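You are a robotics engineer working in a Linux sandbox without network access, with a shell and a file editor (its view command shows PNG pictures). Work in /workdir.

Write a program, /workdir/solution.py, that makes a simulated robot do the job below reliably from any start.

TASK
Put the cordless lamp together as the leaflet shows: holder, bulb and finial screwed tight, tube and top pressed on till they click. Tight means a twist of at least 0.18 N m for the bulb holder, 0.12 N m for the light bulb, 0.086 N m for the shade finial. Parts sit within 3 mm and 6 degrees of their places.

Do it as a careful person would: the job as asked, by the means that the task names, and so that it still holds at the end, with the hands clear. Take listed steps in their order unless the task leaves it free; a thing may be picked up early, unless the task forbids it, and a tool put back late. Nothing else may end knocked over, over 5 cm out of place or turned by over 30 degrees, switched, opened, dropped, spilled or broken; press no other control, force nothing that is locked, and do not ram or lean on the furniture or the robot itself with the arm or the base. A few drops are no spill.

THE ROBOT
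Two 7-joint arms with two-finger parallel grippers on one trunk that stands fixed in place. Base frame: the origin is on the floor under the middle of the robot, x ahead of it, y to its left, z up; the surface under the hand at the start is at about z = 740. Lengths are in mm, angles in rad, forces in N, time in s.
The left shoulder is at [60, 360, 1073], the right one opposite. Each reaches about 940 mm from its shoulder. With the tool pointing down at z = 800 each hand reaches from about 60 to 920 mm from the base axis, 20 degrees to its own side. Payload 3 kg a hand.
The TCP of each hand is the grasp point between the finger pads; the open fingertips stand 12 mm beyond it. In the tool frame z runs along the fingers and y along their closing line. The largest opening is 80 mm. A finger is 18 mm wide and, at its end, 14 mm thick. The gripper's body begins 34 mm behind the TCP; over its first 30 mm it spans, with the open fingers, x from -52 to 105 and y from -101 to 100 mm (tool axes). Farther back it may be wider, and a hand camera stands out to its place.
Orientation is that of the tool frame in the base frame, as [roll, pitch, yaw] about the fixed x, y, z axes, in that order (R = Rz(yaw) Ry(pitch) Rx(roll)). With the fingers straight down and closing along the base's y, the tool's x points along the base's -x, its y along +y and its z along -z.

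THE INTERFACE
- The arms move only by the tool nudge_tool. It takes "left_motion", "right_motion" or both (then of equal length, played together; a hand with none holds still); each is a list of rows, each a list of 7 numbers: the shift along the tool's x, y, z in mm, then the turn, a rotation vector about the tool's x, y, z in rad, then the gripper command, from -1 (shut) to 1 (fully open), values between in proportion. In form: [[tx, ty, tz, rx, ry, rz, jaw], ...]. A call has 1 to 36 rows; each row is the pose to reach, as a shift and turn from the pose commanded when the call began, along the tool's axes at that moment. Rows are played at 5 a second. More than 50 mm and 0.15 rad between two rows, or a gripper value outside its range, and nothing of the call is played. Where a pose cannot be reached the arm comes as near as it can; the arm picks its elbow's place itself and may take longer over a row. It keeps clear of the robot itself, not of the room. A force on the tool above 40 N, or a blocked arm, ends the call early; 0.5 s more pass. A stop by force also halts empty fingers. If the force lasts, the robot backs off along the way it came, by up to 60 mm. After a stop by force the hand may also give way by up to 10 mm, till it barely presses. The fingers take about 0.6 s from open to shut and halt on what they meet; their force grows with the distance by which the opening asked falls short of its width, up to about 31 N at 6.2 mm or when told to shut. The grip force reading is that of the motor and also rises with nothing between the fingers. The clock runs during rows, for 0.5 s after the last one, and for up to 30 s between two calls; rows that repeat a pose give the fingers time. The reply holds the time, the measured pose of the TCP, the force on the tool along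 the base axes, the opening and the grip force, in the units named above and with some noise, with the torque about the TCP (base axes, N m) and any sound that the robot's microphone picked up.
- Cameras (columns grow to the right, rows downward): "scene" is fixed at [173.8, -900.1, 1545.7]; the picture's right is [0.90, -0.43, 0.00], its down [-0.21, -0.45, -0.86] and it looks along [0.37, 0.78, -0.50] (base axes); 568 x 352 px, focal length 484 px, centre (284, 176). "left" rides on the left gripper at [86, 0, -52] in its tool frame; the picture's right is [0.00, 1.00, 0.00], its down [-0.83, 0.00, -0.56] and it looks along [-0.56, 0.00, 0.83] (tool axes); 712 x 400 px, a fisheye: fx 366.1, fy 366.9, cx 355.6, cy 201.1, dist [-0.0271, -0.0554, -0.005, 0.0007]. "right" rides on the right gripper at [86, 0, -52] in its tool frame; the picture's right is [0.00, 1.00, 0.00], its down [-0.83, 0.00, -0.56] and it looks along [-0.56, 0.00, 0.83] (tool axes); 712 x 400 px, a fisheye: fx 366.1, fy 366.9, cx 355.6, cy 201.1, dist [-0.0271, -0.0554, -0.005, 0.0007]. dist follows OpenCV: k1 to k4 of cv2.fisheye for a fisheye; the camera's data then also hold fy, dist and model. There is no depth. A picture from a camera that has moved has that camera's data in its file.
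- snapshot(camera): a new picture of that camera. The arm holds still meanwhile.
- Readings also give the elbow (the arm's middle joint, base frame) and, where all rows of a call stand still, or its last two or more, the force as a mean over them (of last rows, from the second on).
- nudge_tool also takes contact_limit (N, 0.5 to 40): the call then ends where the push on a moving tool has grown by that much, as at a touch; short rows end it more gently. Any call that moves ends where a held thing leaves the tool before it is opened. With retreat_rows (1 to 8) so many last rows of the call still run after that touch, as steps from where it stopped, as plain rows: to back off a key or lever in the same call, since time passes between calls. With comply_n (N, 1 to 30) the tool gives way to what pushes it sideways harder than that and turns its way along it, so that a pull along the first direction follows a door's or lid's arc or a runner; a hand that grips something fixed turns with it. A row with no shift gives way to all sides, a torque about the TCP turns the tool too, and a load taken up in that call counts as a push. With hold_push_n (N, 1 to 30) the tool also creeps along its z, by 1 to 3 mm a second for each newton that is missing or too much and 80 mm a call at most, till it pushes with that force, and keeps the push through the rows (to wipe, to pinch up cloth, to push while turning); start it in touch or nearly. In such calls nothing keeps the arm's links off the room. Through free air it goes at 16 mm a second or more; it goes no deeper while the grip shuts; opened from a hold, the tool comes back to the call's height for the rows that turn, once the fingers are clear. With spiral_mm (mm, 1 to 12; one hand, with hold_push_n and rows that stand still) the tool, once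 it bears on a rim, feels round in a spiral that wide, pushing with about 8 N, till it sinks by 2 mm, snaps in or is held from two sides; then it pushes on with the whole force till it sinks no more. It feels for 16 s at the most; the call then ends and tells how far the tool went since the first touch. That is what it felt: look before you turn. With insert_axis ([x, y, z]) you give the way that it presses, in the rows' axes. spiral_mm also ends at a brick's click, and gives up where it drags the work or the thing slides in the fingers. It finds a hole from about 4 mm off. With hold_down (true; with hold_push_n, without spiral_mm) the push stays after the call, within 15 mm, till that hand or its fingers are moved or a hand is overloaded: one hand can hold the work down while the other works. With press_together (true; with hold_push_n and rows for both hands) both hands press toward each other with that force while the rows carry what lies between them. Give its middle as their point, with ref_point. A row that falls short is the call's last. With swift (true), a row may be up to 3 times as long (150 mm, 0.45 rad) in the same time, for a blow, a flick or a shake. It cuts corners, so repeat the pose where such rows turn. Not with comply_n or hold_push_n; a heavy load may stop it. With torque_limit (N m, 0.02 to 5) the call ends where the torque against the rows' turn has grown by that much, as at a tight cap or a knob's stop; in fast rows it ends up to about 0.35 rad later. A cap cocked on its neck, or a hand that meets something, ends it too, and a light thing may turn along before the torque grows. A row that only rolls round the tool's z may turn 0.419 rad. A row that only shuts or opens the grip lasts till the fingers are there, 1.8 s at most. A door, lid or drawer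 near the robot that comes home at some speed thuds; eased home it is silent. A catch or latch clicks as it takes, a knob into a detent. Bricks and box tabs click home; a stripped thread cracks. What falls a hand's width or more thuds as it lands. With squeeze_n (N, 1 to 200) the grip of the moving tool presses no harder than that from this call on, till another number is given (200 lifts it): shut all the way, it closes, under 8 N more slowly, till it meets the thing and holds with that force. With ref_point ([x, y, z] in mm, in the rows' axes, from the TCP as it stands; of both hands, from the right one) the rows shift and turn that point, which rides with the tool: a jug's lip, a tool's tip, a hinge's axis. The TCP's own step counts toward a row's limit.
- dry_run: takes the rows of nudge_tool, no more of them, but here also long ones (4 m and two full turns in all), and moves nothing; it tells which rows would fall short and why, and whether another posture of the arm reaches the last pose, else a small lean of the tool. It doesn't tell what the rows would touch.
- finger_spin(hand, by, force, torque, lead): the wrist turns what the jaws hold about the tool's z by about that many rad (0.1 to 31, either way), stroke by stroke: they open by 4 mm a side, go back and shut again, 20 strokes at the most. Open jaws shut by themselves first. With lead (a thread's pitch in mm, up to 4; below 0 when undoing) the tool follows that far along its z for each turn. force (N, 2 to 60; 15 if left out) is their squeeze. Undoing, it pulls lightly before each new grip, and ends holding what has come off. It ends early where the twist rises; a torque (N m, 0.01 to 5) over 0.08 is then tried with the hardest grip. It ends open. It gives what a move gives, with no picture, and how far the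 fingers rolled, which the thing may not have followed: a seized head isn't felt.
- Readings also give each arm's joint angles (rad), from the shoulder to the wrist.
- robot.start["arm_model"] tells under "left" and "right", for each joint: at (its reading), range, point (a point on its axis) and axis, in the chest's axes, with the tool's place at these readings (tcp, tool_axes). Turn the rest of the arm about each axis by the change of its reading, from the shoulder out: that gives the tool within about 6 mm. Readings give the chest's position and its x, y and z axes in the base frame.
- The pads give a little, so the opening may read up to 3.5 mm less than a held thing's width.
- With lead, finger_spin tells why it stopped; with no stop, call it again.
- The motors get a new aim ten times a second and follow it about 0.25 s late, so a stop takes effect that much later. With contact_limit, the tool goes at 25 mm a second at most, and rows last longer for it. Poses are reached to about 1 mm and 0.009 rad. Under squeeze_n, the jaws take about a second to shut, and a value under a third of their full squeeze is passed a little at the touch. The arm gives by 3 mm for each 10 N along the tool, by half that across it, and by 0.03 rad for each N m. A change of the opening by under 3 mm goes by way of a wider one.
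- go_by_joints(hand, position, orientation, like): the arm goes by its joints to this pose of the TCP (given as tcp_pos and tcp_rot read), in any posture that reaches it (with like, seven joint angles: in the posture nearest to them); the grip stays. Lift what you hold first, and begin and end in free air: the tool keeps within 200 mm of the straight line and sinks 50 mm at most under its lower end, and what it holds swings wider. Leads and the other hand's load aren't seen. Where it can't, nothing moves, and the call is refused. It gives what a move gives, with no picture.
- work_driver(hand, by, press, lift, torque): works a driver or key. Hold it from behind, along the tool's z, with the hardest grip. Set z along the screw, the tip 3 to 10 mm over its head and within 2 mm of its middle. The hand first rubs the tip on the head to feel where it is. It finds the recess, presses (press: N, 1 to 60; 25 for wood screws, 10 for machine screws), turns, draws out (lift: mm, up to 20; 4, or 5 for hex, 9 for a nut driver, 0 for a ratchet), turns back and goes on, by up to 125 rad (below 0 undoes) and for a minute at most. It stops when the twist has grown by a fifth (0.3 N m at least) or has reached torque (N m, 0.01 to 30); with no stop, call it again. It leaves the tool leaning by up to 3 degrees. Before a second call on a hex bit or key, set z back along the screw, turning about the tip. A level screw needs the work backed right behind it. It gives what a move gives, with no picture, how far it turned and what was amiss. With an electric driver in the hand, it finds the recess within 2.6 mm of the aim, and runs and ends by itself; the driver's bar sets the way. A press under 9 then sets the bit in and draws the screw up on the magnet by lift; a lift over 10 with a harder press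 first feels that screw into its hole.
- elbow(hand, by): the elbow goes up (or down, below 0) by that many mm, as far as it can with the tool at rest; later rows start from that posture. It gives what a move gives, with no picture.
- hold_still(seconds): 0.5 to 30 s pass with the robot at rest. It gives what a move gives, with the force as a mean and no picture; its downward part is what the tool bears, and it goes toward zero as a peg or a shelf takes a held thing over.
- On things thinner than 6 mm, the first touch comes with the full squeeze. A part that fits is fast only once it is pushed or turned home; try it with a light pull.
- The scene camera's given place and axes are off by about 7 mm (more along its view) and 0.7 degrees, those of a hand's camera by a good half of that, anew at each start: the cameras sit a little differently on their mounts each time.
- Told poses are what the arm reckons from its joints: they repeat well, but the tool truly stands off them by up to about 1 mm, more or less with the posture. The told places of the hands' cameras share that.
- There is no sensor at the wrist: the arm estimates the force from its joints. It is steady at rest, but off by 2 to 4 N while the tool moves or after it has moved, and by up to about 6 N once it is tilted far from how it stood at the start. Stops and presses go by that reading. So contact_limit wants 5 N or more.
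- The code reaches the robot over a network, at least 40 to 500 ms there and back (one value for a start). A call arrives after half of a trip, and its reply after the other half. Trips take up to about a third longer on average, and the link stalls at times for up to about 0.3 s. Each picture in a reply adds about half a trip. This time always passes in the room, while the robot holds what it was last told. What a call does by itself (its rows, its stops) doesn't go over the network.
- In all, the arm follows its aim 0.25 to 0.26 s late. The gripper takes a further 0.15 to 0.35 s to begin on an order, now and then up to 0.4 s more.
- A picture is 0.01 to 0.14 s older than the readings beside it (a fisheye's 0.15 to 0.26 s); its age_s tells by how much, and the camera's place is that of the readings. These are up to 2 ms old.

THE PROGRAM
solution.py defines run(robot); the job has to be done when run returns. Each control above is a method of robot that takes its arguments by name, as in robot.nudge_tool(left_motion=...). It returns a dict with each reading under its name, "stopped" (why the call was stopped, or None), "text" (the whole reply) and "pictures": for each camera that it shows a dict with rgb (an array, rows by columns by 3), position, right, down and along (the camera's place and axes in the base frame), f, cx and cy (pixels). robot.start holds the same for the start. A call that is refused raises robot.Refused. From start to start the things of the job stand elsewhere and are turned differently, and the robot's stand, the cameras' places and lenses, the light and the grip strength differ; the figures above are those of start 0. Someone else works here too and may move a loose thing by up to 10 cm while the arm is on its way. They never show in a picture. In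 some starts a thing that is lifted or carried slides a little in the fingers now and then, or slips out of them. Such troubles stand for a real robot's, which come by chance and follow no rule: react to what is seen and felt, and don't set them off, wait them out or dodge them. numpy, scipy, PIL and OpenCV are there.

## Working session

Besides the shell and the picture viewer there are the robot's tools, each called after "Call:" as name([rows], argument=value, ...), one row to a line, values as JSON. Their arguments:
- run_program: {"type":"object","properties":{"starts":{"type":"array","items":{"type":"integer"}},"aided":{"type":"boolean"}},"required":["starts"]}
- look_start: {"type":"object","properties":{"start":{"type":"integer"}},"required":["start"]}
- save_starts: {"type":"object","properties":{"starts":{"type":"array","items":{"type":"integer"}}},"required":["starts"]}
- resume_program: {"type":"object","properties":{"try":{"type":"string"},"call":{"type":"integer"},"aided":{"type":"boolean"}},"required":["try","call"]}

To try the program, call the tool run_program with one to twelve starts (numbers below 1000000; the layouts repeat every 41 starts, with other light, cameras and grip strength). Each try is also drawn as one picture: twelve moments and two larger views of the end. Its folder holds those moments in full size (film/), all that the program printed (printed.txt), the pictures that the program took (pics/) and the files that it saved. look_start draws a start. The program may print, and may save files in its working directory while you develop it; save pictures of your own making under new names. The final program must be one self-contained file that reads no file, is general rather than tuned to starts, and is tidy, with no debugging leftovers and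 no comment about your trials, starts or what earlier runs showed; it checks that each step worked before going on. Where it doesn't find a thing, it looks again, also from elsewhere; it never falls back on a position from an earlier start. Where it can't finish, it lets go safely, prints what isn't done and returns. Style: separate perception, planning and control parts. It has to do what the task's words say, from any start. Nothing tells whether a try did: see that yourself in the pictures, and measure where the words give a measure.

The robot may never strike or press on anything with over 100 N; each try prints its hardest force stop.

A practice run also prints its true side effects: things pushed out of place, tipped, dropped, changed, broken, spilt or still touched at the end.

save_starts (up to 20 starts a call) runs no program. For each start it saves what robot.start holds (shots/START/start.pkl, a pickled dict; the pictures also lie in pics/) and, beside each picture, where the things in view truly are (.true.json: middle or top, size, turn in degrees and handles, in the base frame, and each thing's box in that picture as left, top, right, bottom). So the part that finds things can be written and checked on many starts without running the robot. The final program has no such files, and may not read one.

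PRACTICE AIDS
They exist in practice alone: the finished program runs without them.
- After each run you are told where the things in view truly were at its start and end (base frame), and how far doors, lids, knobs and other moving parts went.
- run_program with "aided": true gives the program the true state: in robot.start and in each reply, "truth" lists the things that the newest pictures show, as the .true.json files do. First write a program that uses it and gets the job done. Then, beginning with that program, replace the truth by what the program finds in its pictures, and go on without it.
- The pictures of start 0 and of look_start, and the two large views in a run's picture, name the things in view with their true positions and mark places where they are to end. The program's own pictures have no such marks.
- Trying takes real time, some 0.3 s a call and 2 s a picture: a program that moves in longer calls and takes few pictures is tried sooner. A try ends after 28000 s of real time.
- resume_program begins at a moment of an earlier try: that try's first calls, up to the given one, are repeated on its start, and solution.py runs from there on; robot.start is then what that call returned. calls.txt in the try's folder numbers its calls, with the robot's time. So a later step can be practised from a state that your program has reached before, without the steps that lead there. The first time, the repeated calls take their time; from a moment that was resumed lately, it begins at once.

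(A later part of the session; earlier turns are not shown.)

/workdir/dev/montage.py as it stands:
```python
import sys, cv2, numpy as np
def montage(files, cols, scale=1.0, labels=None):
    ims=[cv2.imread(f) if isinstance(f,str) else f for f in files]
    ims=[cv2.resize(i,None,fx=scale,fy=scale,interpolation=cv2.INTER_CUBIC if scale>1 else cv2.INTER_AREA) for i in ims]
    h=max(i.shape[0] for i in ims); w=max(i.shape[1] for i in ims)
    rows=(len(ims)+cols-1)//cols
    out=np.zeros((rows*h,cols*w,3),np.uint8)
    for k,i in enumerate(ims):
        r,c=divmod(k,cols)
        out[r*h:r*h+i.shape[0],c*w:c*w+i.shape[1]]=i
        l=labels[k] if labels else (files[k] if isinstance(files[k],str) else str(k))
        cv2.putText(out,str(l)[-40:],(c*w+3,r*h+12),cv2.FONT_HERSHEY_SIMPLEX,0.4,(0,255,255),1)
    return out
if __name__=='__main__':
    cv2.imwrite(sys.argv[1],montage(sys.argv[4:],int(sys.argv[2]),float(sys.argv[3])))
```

View /workdir/view/a.png

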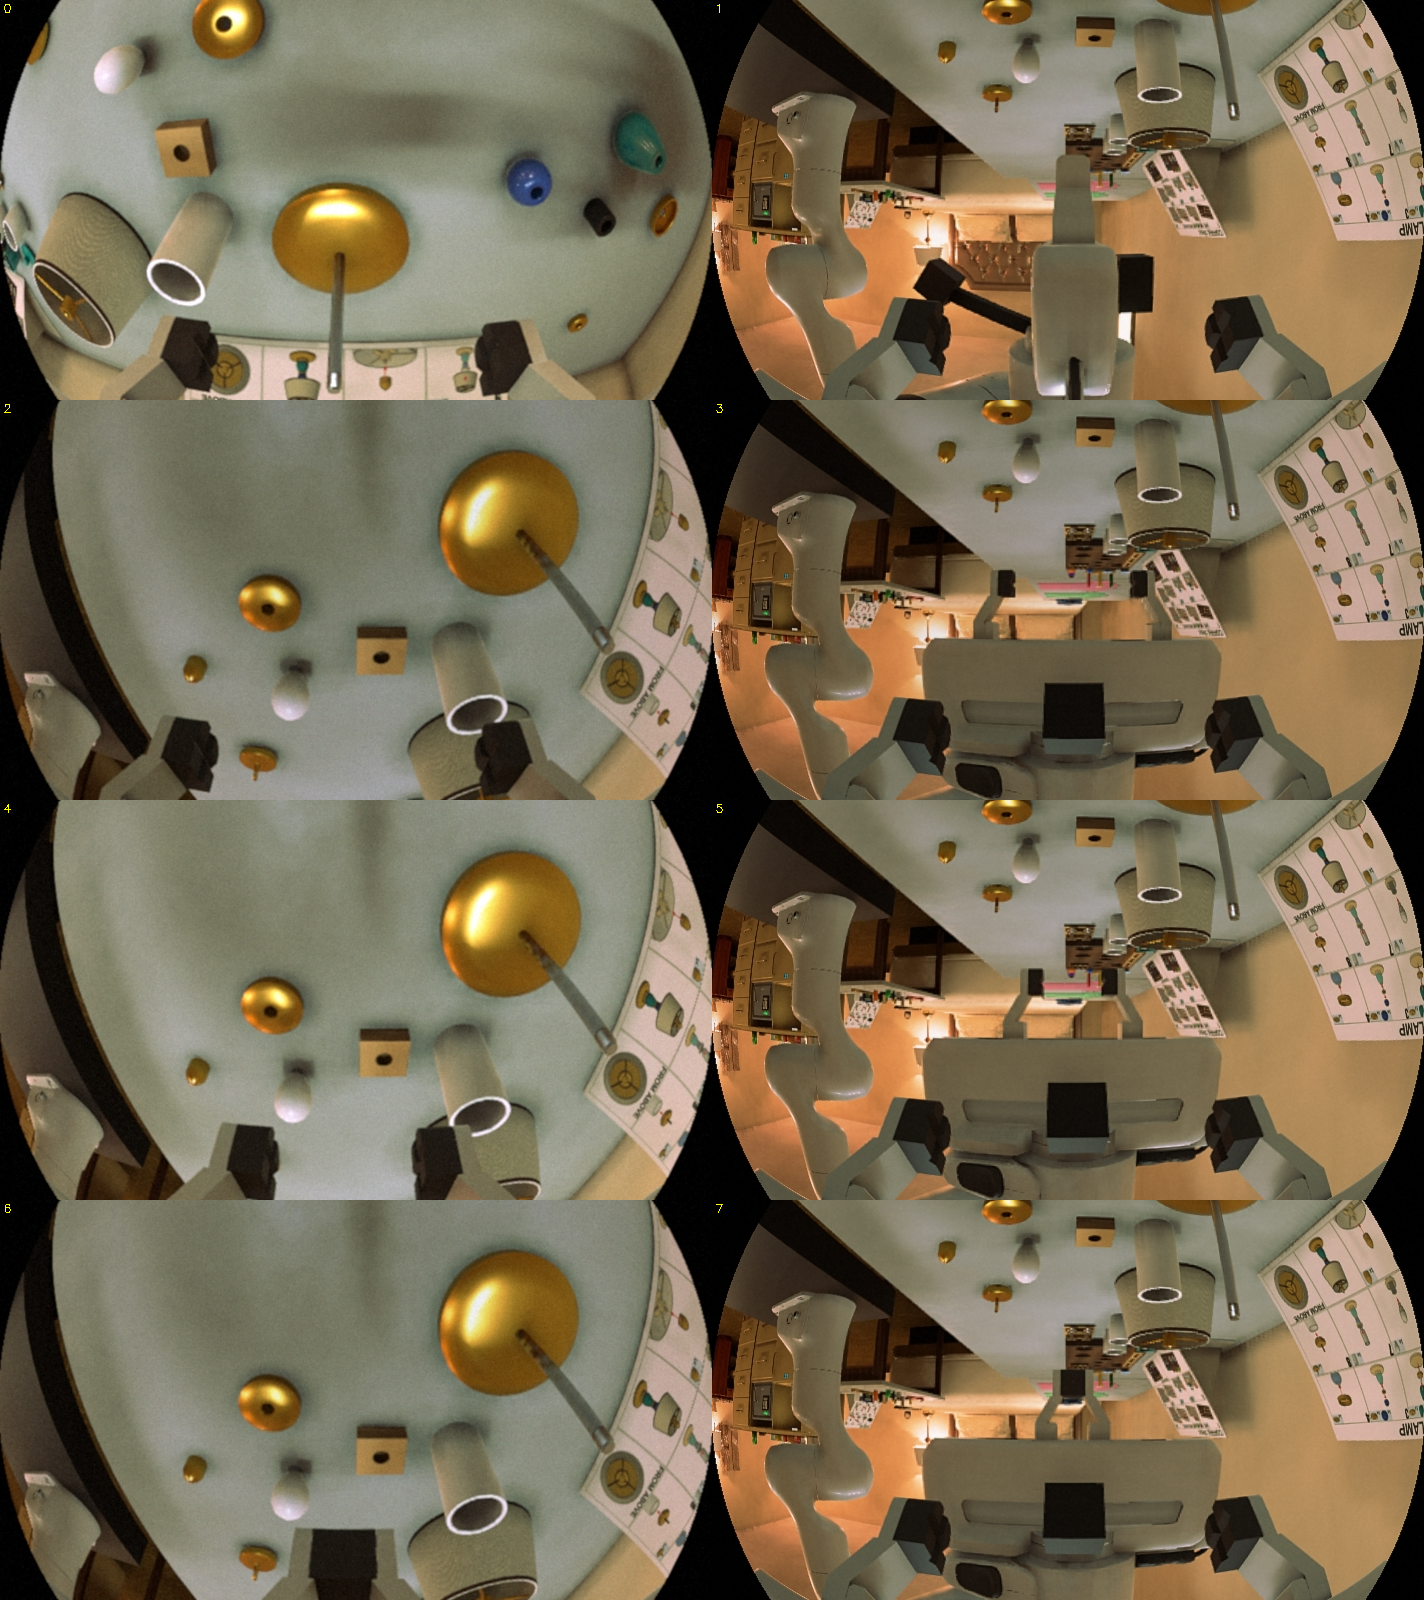

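```bash
cd /workdir; cat > dev/base.py <<'E'
import numpy as np, cv2, os, sys, time, pickle
from scipy.spatial.transform import Rotation as Rot
np.set_printoptions(precision=2,suppress=True)
def rpy(r): return Rot.from_euler('xyz', r).as_matrix()
DOWN = np.array([[-1.,0,0],[0,1,0],[0,0,-1]])
def Rz(a): return Rot.from_rotvec([0,0,a]).as_matrix()
def Ry(a): return Rot.from_rotvec([0,a,0]).as_matrix()
def Rx(a): return Rot.from_rotvec([a,0,0]).as_matrix()
CAM = np.array([86,0,-52.])
LOG=[]
STATE={}
TRUTH={}
def note(r):
    STATE.update({k:v for k,v in r.items() if k not in('pictures','truth')})
    for t in r.get('truth',[]): TRUTH[t['name']]=t
def extra(r):
    keys=('clock','left_','right_','chest','left joints','right joints')
    return [l for l in r['text'].split('\n') if not l.startswith(keys)]
class Arm:
    def __init__(s, robot, side):
        if not STATE: note(robot.start)
        s.robot, s.side = robot, side
        s.jaw = 1.0 if STATE[side+'_grasp_force']<3 else -1.0
        s.sync()
    def sync(s): s.cp, s.cR = s.p, s.R
    @property
    def p(s): return np.array(STATE[s.side+'_tcp_pos'], float)
    @property
    def R(s): return rpy(STATE[s.side+'_tcp_rot'])
    @property
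    def w(s): return STATE[s.side+'_gripper_width']
    def show(s,tag,r):
        print(f"[{STATE['clock']}]",s.side,tag,'->',s.p,'F',STATE[s.side+'_force'],'T',STATE[s.side+'_torque'],'w',s.w,STATE[s.side+'_grasp_force'],r['stopped'],extra(r))
    def go(s, p, R=None, step=40, settle=1, **kw):
        p0, R0 = s.cp, s.cR
        R = R0 if R is None else R
        p=np.array(p,float)
        d = R0.T @ (p - p0)
        w = Rot.from_matrix(R0.T @ R).as_rotvec()
        n = max(1, int(np.ceil(max(np.linalg.norm(d)/step, np.linalg.norm(w)/0.13))))
        rows = [list(map(float,[*(d*k/n), *(w*k/n), s.jaw])) for k in range(1, n+1)]
        rows+=[rows[-1]]*settle
        r = s.robot.nudge_tool(**{s.side+'_motion': rows}, **kw); note(r)
        s.cp,s.cR=p,R
        if r['stopped'] or 'hold_push_n' in kw or 'comply_n' in kw or 'out of reach' in r['text']: s.sync()
        s.show(f'go {p} {kw}',r)
        return r
    def dz(s,d,**kw): return s.go(s.cp+[0,0,d],**kw)
    def grip(s,width=None,**kw):
        s.jaw=-1.0 if width is None else width/40-1
        r=s.robot.nudge_tool(**{s.side+'_motion': [[0,0,0,0,0,0,s.jaw]]}, **kw); note(r)
        s.show(f'grip {width} {kw}',r); return r
    def call(s,name,**kw):
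        r=getattr(s.robot,name)(**kw); note(r); s.show(f'{name} {kw}',r); return r
    def snap(s,tag='',cam=None):
        r = s.robot.snapshot(camera=cam or s.side); note(r)
        p=dict(r['pictures'][cam or s.side]); p.update(tag=tag,side=cam or s.side,state=dict(STATE),truth=r.get('truth'))
        LOG.append(p)
        return p
def save(): pickle.dump(LOG,open('log.pkl','wb'))
E
cp dev/base.py solution.py; cat >> solution.py <<'E'
def run(robot):
  try:
    A={s:Arm(robot,s) for s in('left','right')}
    G={'seat disc':754,'light bulb':782,'opal tube':815,'studded top':756,'shade finial':757,'pear vase':764,'round bead':759,'bulb holder':763,'gallery dish':754,'spacer ring':754}
    for side,other,sg,names in (('right','left',-1,['seat disc','light bulb','studded top','shade finial','opal tube']),('left','right',1,['pear vase','round bead','bulb holder','gallery dish','spacer ring'])):
        a,b=A[side],A[other]
        S=np.array([520,sg*120,980.])
        Rv=Rz(sg*np.pi/2)@Ry(-0.977)@DOWN
        a.go([450,sg*350,1000],DOWN)
        b.go([480,-sg*250,1020],Rv)
        Rs=Rz(-sg*np.pi/2)@DOWN
        for n in names:
            for k in range(3):
                x,y,_=TRUTH[n]['centre']
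                yaw=0 if n not in('seat disc','light bulb') else -0.0
                if n=='opal tube': yaw=-0.6
                a.go([x,y,950 if k==0 else a.cp[2]],Rz(yaw)@DOWN); a.go([x,y,TRUTH[n]['foot_top_z'][1]+20]); a.snap(n+' over')
                if np.hypot(x-TRUTH[n]['centre'][0],y-TRUTH[n]['centre'][1])<2: break
            Rg=a.cR
            a.go([x,y,G[n]],step=15); a.snap(n+' at')
            a.grip(); a.go([x,y,980]); a.snap(n+' held')
            a.go(S,Rs)
            b.go(S+[0,-sg*175,-20]-Rv@CAM,Rv); b.snap(n+' side')
            Ru=Rz(sg*np.pi/2)@Ry(-1.25)@DOWN
            a.dz(90); b.snap(n+' below'); a.dz(-90)
            b.go(b.cp+[0,-sg*100,0])
            a.go([x,y,980],Rg); a.go([x,y,G[n]+20]); a.go([x,y,G[n]+0.5],step=10); a.grip(80); a.go([x,y,950])
        b.go([450,-sg*350,1000],DOWN)
  finally: save()
E
```

```text
(no output)
```

Call:
run_program(starts=[13], aided=true)

```text
start 13: the program ran to its end; ended at 304 s after 206 calls; force stops 2, the hardest at 50 N; side effects: none; picture: runs/005_start13/film.png
truly, at the start (base frame, mm): seat disc middle [481.0, -127.0, 747.0], turned 140.0 degrees; pear vase middle [554.0, 226.0, 769.0], turned 123.0 degrees; spacer ring middle [841.0, 282.0, 745.0], turned 31.0 degrees; round bead middle [604.0, 108.0, 757.0], turned -61.0 degrees; gallery dish middle [650.0, 355.0, 747.0], turned -22.0 degrees; lamp shade middle [709.0, -347.0, 794.0], turned 144.0 degrees; bulb holder middle [643.0, 209.0, 756.0], turned -72.0 degrees; light bulb middle [495.0, -208.0, 770.0], turned 139.0 degrees; opal tube middle [650.0, -173.0, 785.0], turned 6.0 degrees; studded top middle [427.0, -376.0, 762.0], turned -108.0 degrees; shade finial middle [389.0, -206.0,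 754.0], turned -97.0 degrees; lamp foot middle [678.0, -50.0, 816.0], turned -90.0 degrees; leaflet middle [937.0, -50.0, 873.0], turned -90.0 degrees
truly, at the end (base frame, mm): seat disc middle [482.0, -142.0, 747.0], turned 146.0 degrees; pear vase middle [553.0, 226.0, 769.0], turned 113.0 degrees; spacer ring middle [841.0, 282.0, 745.0], turned 34.0 degrees; round bead middle [604.0, 108.0, 757.0], turned -61.0 degrees; gallery dish middle [651.0, 355.0, 747.0], turned -12.0 degrees; lamp shade middle [709.0, -347.0, 794.0], turned 144.0 degrees; bulb holder middle [643.0, 208.0, 756.0], turned -72.0 degrees; light bulb middle [496.0, -208.0, 770.0], turned 144.0 degrees; opal tube middle [649.0, -175.0, 785.0], turned 6.0 degrees; studded top middle [427.0, -376.0, 762.0], turned -107.0 degrees; shade finial middle [389.0, -206.0, 754.0], turned -98.0 degrees; leaflet middle [937.0, -50.0, 873.0], turned -90.0 degrees; espresso cup middle [660.0, -550.0, 768.0], turned -90.0 degrees; espresso spoon middle [557.0, -637.0, 755.0], turned -90.0 degrees; lamp foot middle [678.0, -50.0, 816.0], turned -90.0 degrees; espresso spoon middle [593.0, -637.0, 755.0], turned -90.0 degrees
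0.7, -0.7, -1.4] T [0.16, -0.12, 0.07] w 80.0 0.1 None ['stops so far: 2, the hardest at 50 N']
[275.5] left go [841. 282. 771.] {} -> [841.6 281.5 772.1] F [-1.4, -1.7, -1.4] T [0.15, -0.27, 0.06] w 80.0 0.0 None ['stops so far: 2, the hardest at 50 N']
[276.9] left go [841. 282. 754.] {} -> [841.5 281.6 755.1] F [-1.6, -1.7, -0.6] T [0.15, -0.27, 0.03] w 80.0 0.0 None ['stops so far: 2, the hardest at 50 N']
[278.7] left grip None {} -> [841.6 281.7 755.1] F [-1.5, -1.3, -0.5] T [0.12, -0.24, 0.03] w 31.7 41.2 None ['stops so far: 2, the hardest at 50 N']
[280.7] left go [841. 282. 980.] {} -> [840.1 282.5 981.5] F [-1.1, -1.5, -0.9] T [0.16, -0.13, 0.15] w 31.7 41.3 None ['stops so far: 2, the hardest at 50 N']
[284.3] left go [520. 120. 980.] {} -> [519.8 120.4 980.7] F [-0.1, -1.7, -2.1] T [0.13, 0.03, 0.19] w 31.7 41.0 None ['stops so far: 2, the hardest at 50 N']
[285.7] right go [ 520.     36.22 1002.18] {} -> [ 520.9   43.1 1022.9] F [1.5, -2.5, 1.3] T [0.13, 0.08, 0.15] w 80.0 0.0 None ['stops so far: 2, the hardest at 50 N']
[287.3] left go [ 520.  120. 1070.] {} -> [ 519.4  120.8 1070.8] F [-0.4, -2.4, -1.9] T [0.29, -0.09, 0.13] w 31.7 41.1 None ['stops so far: 2, the hardest at 50 N']
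[288.9] left go [520. 120. 980.] {} -> [519.5 120.8 980.7] F [-0.4, -1.6, -2.2] T [0.18, -0.06, 0.12] w 31.7 40.5 None ['stops so far: 2, the hardest at 50 N']
[290.3] right go [ 520.    -63.78 1002.18] {} -> [ 521.   -57.5 1024.7] F [0.6, -0.7, 0.5] T [-0.01, -0.02, -0.06] w 80.0 0.1 None ['stops so far: 2, the hardest at 50 N']
[293.7] left go [841. 282. 980.] {} -> [840.5 282.2 981.7] F [-0.5, -1.9, -0.5] T [0.16, -0.2, 0.17] w 31.7 40.5 None ['stops so far: 2, the hardest at 50 N']
[295.7] left go [841. 282. 774.] {} -> [841.7 281.3 775.2] F [0.4, -1.3, -1.2] T [0.17, 0.05, 0.17] w 31.7 41.0 None ['stops so far: 2, the hardest at 50 N']
[296.9] left go [841.  282.  754.5] {} -> [841.9 282.  756.2] F [-1.6, -1.7, -0.7] T [0.14, -0.28, 0.11] w 31.7 40.9 None ['stops so far: 2, the hardest at 50 N']
[298.4] left grip 80 {} -> [841.8 282.  756. ] F [-1.5, -1.4, -0.9] T [0.11, -0.27, 0.11] w 80.0 0.1 None ['stops so far: 2, the hardest at 50 N']
[300.2] left go [841. 282. 950.] {} -> [841.3 282.3 951.6] F [-0.5, -2.0, -0.5] T [0.26, -0.08, 0.07] w 80.0 0.1 None ['stops so far: 2, the hardest at 50 N']
[303.8] right go [ 450. -350. 1000.] {} -> [ 449.6 -344.1 1027.4] F [1.1, 0.0, 1.4] T [-0.05, 0.28, -0.01] w 80.0 0.1 None ['stops so far: 2, the hardest at 50 N']
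```

```bash
cd /workdir; d=$(ls -d runs/*/ | tail -1); sed "s/\['stops so far[^]]*\]//" $d/printed.txt | cut -c1-330 | head -24; grep -E "grip None|stop" $d/printed.txt | grep -v "None \['stops so" | cut -c1-400; grep "grip None" $d/printed.txt | cut -c1-130; python3 - $d <<'E'
import cv2,glob,sys,pickle
sys.path.insert(0,'dev')
from montage import montage
L=pickle.load(open(sys.argv[1]+'/log.pkl','rb'))
S=[p for p in L if p['tag'].endswith(('side','below'))]
cv2.imwrite('view/a.png',montage([cv2.rotate(p['rgb'][...,::-1].copy(),cv2.ROTATE_180)[:,156:556] for p in S],5,1,[p['tag'] for p in S]))
S=[p for p in L if p['tag'].endswith(('at','held'))]
cv2.imwrite('view/b.png',montage([p['rgb'][:,156:556,::-1].copy() for p in S],5,1,[p['tag'] for p in S]))
E
```

```text
[2.2] right go [ 450. -350. 1000.] {} -> [ 449.4 -349.6 1000. ] F [0.0, -0.3, 1.5] T [0.0, -0.01, 0.07] w 80.0 0.0 None []
[5.8] left go [ 480.  250. 1020.] {} -> [ 479.8  250.3 1020.1] F [-1.2, -0.9, 0.4] T [0.05, -0.07, 0.35] w 80.0 0.1 None []
[7.8] right go [ 481. -127.  950.] {} -> [ 480.8 -126.5  950. ] F [0.4, -1.9, -0.2] T [0.08, 0.12, 0.09] w 80.0 0.0 None []
[9.7] right go [ 481. -127.  773.] {} -> [ 480.5 -127.   773.3] F [0.5, 0.3, 0.7] T [-0.2, 0.0, 0.14] w 80.0 0.0 None []
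[11.0] right go [ 481. -127.  754.] {} -> [ 483. -127.  763.] F [0.0, -0.6, 20.2] T [-1.63, -0.18, 0.06] w 80.0 0.1 None []
[12.5] right grip None {} -> [ 484.1 -126.8  765.6] F [-0.2, -1.7, 0.1] T [0.1, 0.12, 0.18] w 7.2 0.1 stopped in row 1 (right hand): the force on the tool passed its limit at 40 N (the readings are from after the stop); the commanded pose is now the measured one 
[14.5] right go [ 481. -127.  980.] {} -> [ 481.5 -121.2  991.2] F [1.0, 0.7, 2.0] T [-0.07, 0.25, 0.0] w 0.0 30.5 None 
[18.1] right go [ 520. -120.  980.] {} -> [ 520.6 -114.2  991. ] F [-0.4, -0.4, 1.5] T [-0.17, -0.14, 0.19] w 0.0 31.0 None 
[20.5] left go [ 520.    -36.22 1002.18] {} -> [ 519.7  -36.1 1003.2] F [-2.6, 0.4, 0.8] T [-0.02, -0.17, 0.36] w 80.0 0.0 None 
[22.1] right go [ 520. -120. 1070.] {} -> [ 519.  -111.5 1081.6] F [-0.7, -0.2, -0.5] T [-0.13, 0.02, 0.07] w 0.0 30.9 None 
[23.7] right go [ 520. -120.  980.] {} -> [ 519.8 -113.9  991.5] F [0.6, -0.8, -0.9] T [-0.11, 0.11, 0.04] w 0.0 31.1 None 
[25.1] left go [ 520.     63.78 1002.18] {} -> [ 519.6   64.1 1002.8] F [-0.9, -0.3, -1.4] T [-0.18, -0.07, 0.35] w 80.0 0.2 None 
[28.5] right go [ 481. -127.  980.] {} -> [ 481.1 -121.   991.3] F [0.7, -1.4, 0.7] T [-0.05, 0.01, 0.19] w 0.0 31.2 None 
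[30.5] right go [ 481. -127.  774.] {} -> [ 483.9 -125.8  784.9] F [0.7, -1.0, 0.2] T [-0.07, 0.06, 0.25] w 0.0 31.0 None 
[31.8] right go [ 481.  -127.   754.5] {} -> [ 483.5 -126.2  765.9] F [0.4, -0.7, 1.4] T [-0.1, 0.12, 0.08] w 0.0 30.9 None 
[33.2] right grip 80 {} -> [ 483.6 -126.3  765.9] F [0.1, -1.0, 0.6] T [-0.07, 0.06, 0.07] w 80.0 0.1 None 
[35.0] right go [ 481. -127.  950.] {} -> [ 481.4 -121.9  961.4] F [0.9, -1.5, 0.7] T [-0.2, 0.14, 0.04] w 80.0 0.1 None 
[36.4] right go [ 496. -208.  950.] {} -> [ 496.2 -203.   963.1] F [0.8, -0.4, -0.3] T [0.06, 0.1, 0.0] w 80.0 0.1 None 
[38.0] right go [ 496. -208.  821.] {} -> [ 498.1 -205.6  834.5] F [1.2, 0.0, 1.1] T [-0.07, 0.14, 0.05] w 80.0 0.1 None 
[39.6] right go [ 496. -208.  782.] {} -> [ 498.1 -206.2  795.7] F [1.0, 0.5, -0.5] T [-0.12, 0.14, 0.17] w 80.0 0.0 None 
[41.2] right grip None {} -> [ 498.1 -206.3  795.8] F [1.4, 0.0, -0.4] T [-0.08, 0.17, 0.17] w 31.9 41.0 None 
[43.0] right go [ 496. -208.  980.] {} -> [ 495.7 -202.   993.6] F [0.0, -0.1, -0.2] T [-0.21, 0.13, 0.0] w 31.7 40.5 None 
[46.6] right go [ 520. -120.  980.] {} -> [ 520.1 -114.2  991.9] F [-0.2, -1.8, 0.1] T [-0.05, 0.03, 0.01] w 31.7 40.7 None 
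[48.0] left go [ 520.    -36.22 1002.18] {} -> [ 519.8  -36.2 1003.2] F [-1.9, -0.4, -0.4] T [0.0, -0.09, 0.32] w 80.0 0.2 None 
[12.5] right grip None {} -> [ 484.1 -126.8  765.6] F [-0.2, -1.7, 0.1] T [0.1, 0.12, 0.18] w 7.2 0.1 stopped in row 1 (right hand): the force on the tool passed its limit at 40 N (the readings are from after the stop); the commanded pose is now the measured one ['stops so far: 1, the hardest at 40 N', 'stopped in row 1 (right hand): the force on the tool passed its limit at 40 N (the readings are
[98.3] right grip None {} -> [ 393.3 -204.7  780.4] F [-0.2, -1.5, 2.0] T [0.09, 0.0, 0.01] w 0.0 31.7 stopped in row 1 (right hand): the force on the tool passed its limit at 50 N (the readings are from after the stop); the commanded pose is now the measured one ['stops so far: 2, the hardest at 50 N', 'stopped in row 1 (right hand): the force on the tool passed its limit at 50 N (the readings ar
[12.5] right grip None {} -> [ 484.1 -126.8  765.6] F [-0.2, -1.7, 0.1] T [0.1, 0.12, 0.18] w 7.2 0.1 stopped in row 1 (right hand
[41.2] right grip None {} -> [ 498.1 -206.3  795.8] F [1.4, 0.0, -0.4] T [-0.08, 0.17, 0.17] w 31.9 41.0 None ['stops so far: 1, t
[69.5] right grip None {} -> [ 429.  -375.   772.4] F [-0.1, -0.5, 1.6] T [-0.06, -0.01, 0.2] w 4.9 41.0 None ['stops so far: 1, t
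[98.3] right grip None {} -> [ 393.3 -204.7  780.4] F [-0.2, -1.5, 2.0] T [0.09, 0.0, 0.01] w 0.0 31.7 stopped in row 1 (right han
[127.3] right grip None {} -> [ 653.4 -171.9  842.9] F [-1.3, -0.9, 1.3] T [0.01, -0.2, -0.01] w 0.0 31.6 None ['stops so far: 2, 
[165.8] left grip None {} -> [554.3 226.  764.6] F [-0.7, -1.6, 0.6] T [0.17, -0.13, -0.01] w 55.9 41.1 None ['stops so far: 2, th
[194.3] left grip None {} -> [604.4 108.  759.7] F [-0.3, -1.6, -0.5] T [0.14, -0.28, 0.1] w 40.5 40.8 None ['stops so far: 2, the
[221.8] left grip None {} -> [643.4 208.7 763.3] F [-0.8, -2.1, 0.0] T [0.18, -0.15, 0.14] w 26.4 41.2 None ['stops so far: 2, the
[250.3] left grip None {} -> [651.  355.  754.9] F [-1.2, -2.8, 0.9] T [0.3, -0.2, 0.07] w 58.3 40.6 None ['stops so far: 2, the h
[278.7] left grip None {} -> [841.6 281.7 755.1] F [-1.5, -1.3, -0.5] T [0.12, -0.24, 0.03] w 31.7 41.2 None ['stops so far: 2, th
```

View /workdir/view/a.png

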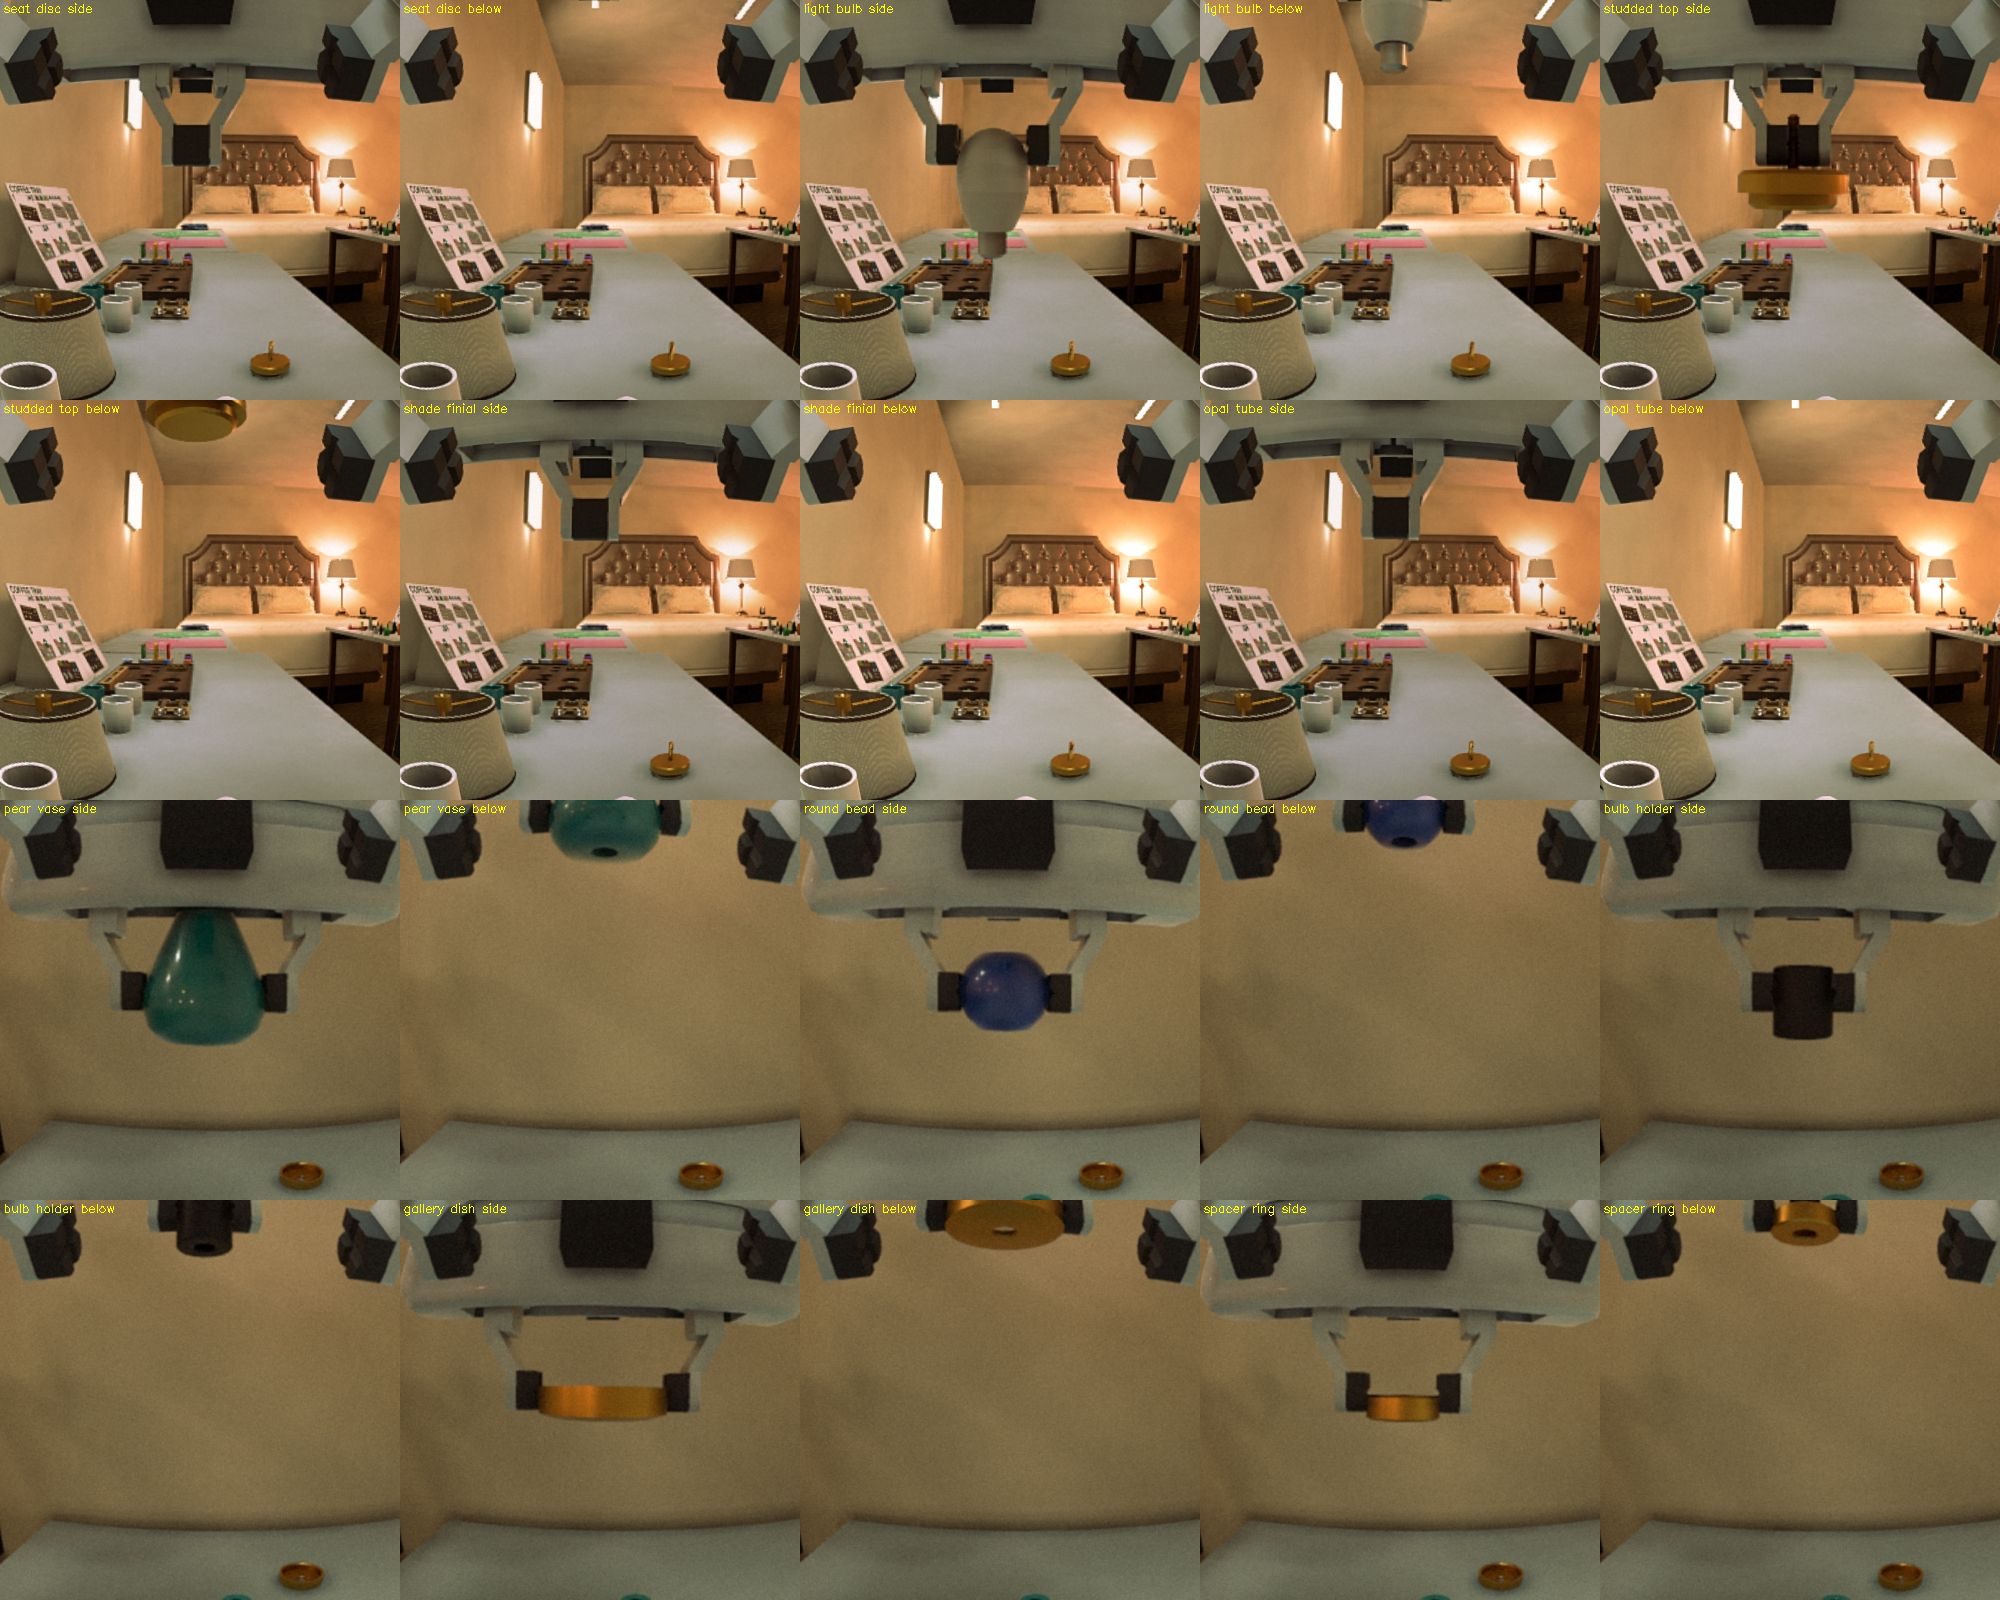

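View /workdir/view/b.png

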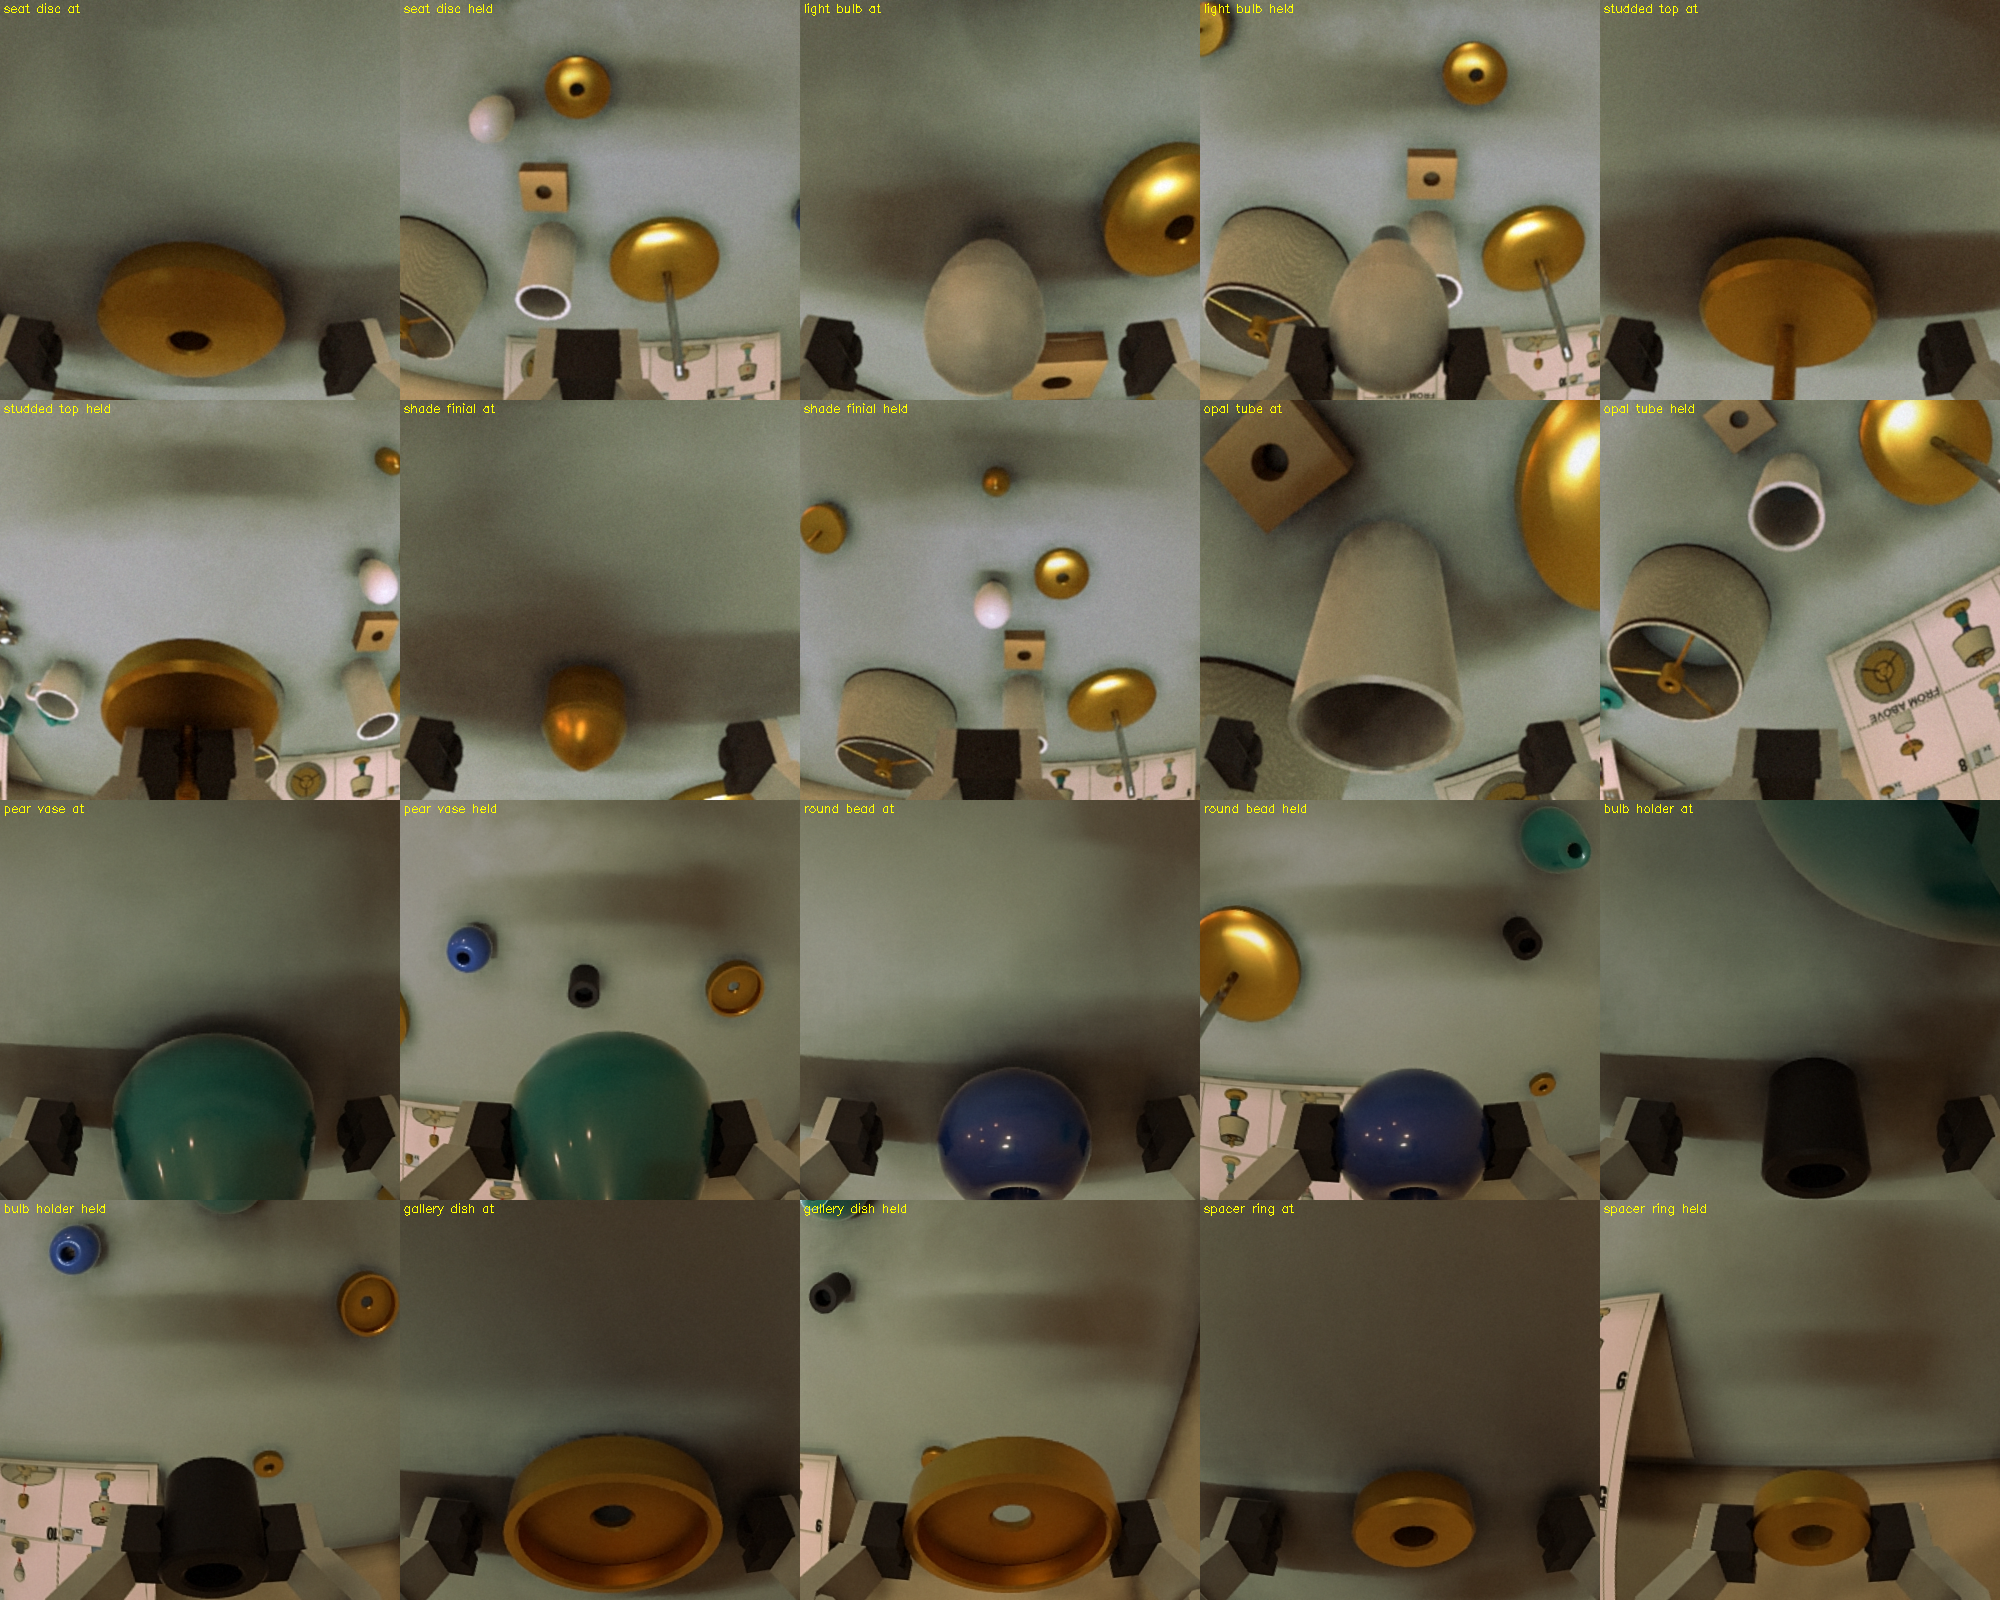

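```bash
cd /workdir; python3 - <<'E'
s=open('dev/base.py').read()
s=s.replace("""        if r['stopped'] or 'hold_push_n' in kw or 'comply_n' in kw or 'out of reach' in r['text']: s.sync()
""","""        if r['stopped'] or 'hold_push_n' in kw or 'comply_n' in kw or 'out of reach' in r['text']: s.sync()
        elif np.linalg.norm(STATE[s.side+'_force'])<5:
            s.cp=s.cp+0.4*(s.p-s.cp); s.cR=s.cR@Rot.from_rotvec(0.4*Rot.from_matrix(s.cR.T@s.R).as_rotvec()).as_matrix()
""")
s=s.replace("""        s.show(f'grip {width} {kw}',r); return r""","""        if r['stopped']: s.sync()
        s.show(f'grip {width} {kw}',r); return r""")
s=s.replace("'chest','left joints'","'chest','stops so far','left joints'")
s+='''
def tr(n): t=TRUTH[n]; print('   TRUTH',n,t['centre'],t['foot_top_z'],'yaw',t['yaw'],'tilt',t['tilt'])
def pick(a,n,z,yaw,up=960,open_=80):
    a.jaw=open_/40-1
    for k in range(3):
        x,y,_=TRUTH[n]['centre']
        if k==0: a.go([a.cp[0],a.cp[1],max(up,a.cp[2])]); a.go([x,y,up],Rz(yaw)@DOWN)
        a.go([x,y,TRUTH[n]['foot_top_z'][1]+20],Rz(yaw)@DOWN); a.snap(n+' over')
        if np.hypot(x-TRUTH[n]['centre'][0],y-TRUTH[n]['centre'][1])<2: break
    a.go([x,y,z],Rz(yaw)@DOWN,step=15); a.snap(n+' at')
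    a.grip(); a.snap(n+' gripped'); off=a.p-[x,y,740]; off_t=a.R.T@np.array([-off[0],-off[1],0]); off_t[1]=0
    a.go([x,y,up],Rz(yaw)@DOWN)
    return off[2],off_t
def park(a): 
    a.go([a.cp[0],a.cp[1],max(1050,a.cp[2])]); a.go([450,350 if a.side=='left' else -350,1050],DOWN)
'''
open('dev/base.py','w').write(s)
E
cp dev/base.py solution.py; cat >> solution.py <<'E'
def run(robot):
  try:
    L,R=Arm(robot,'left'),Arm(robot,'right')
    F=np.array([678,-50,0.])
    park(L)
    last=R
    for a,n,z,yaw,py,zend in ((R,'seat disc',753,-1.3,0.4,862),(L,'pear vase',764,0,-0.5,875),(L,'spacer ring',753,0,-0.5,862),(L,'round bead',757,0,-0.5,862),(L,'gallery dish',753,0,-0.5,880)):
        if a is not last: park(last)
        last=a
        h,off=pick(a,n,z,yaw)
        Rp=Rz(py)@DOWN
        c=F-Rp@off
        a.go(c+[0,0,960],Rp); a.go(c+[0,0,892+h+15],Rp); a.snap(n+' above rod')
        a.go(c+[0,0,892+h+3],Rp); a.snap(n+' near rod')
        r=a.go(c+[0,0,892+h-8],Rp,step=2,contact_limit=6)
        if r['stopped']:
            a.snap(n+' hit')
            a.go(a.cp,hold_push_n=8,spiral_mm=4)
            a.snap(n+' spiral')
        a.go(np.r_[a.cp[:2],zend],step=5,contact_limit=10)
        a.snap(n+' low')
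        a.grip(80); a.go(np.r_[a.cp[:2],930]); a.snap(n+' placed'); tr(n); tr('lamp foot')
  finally: save()
E
```

```text
(no output)
```

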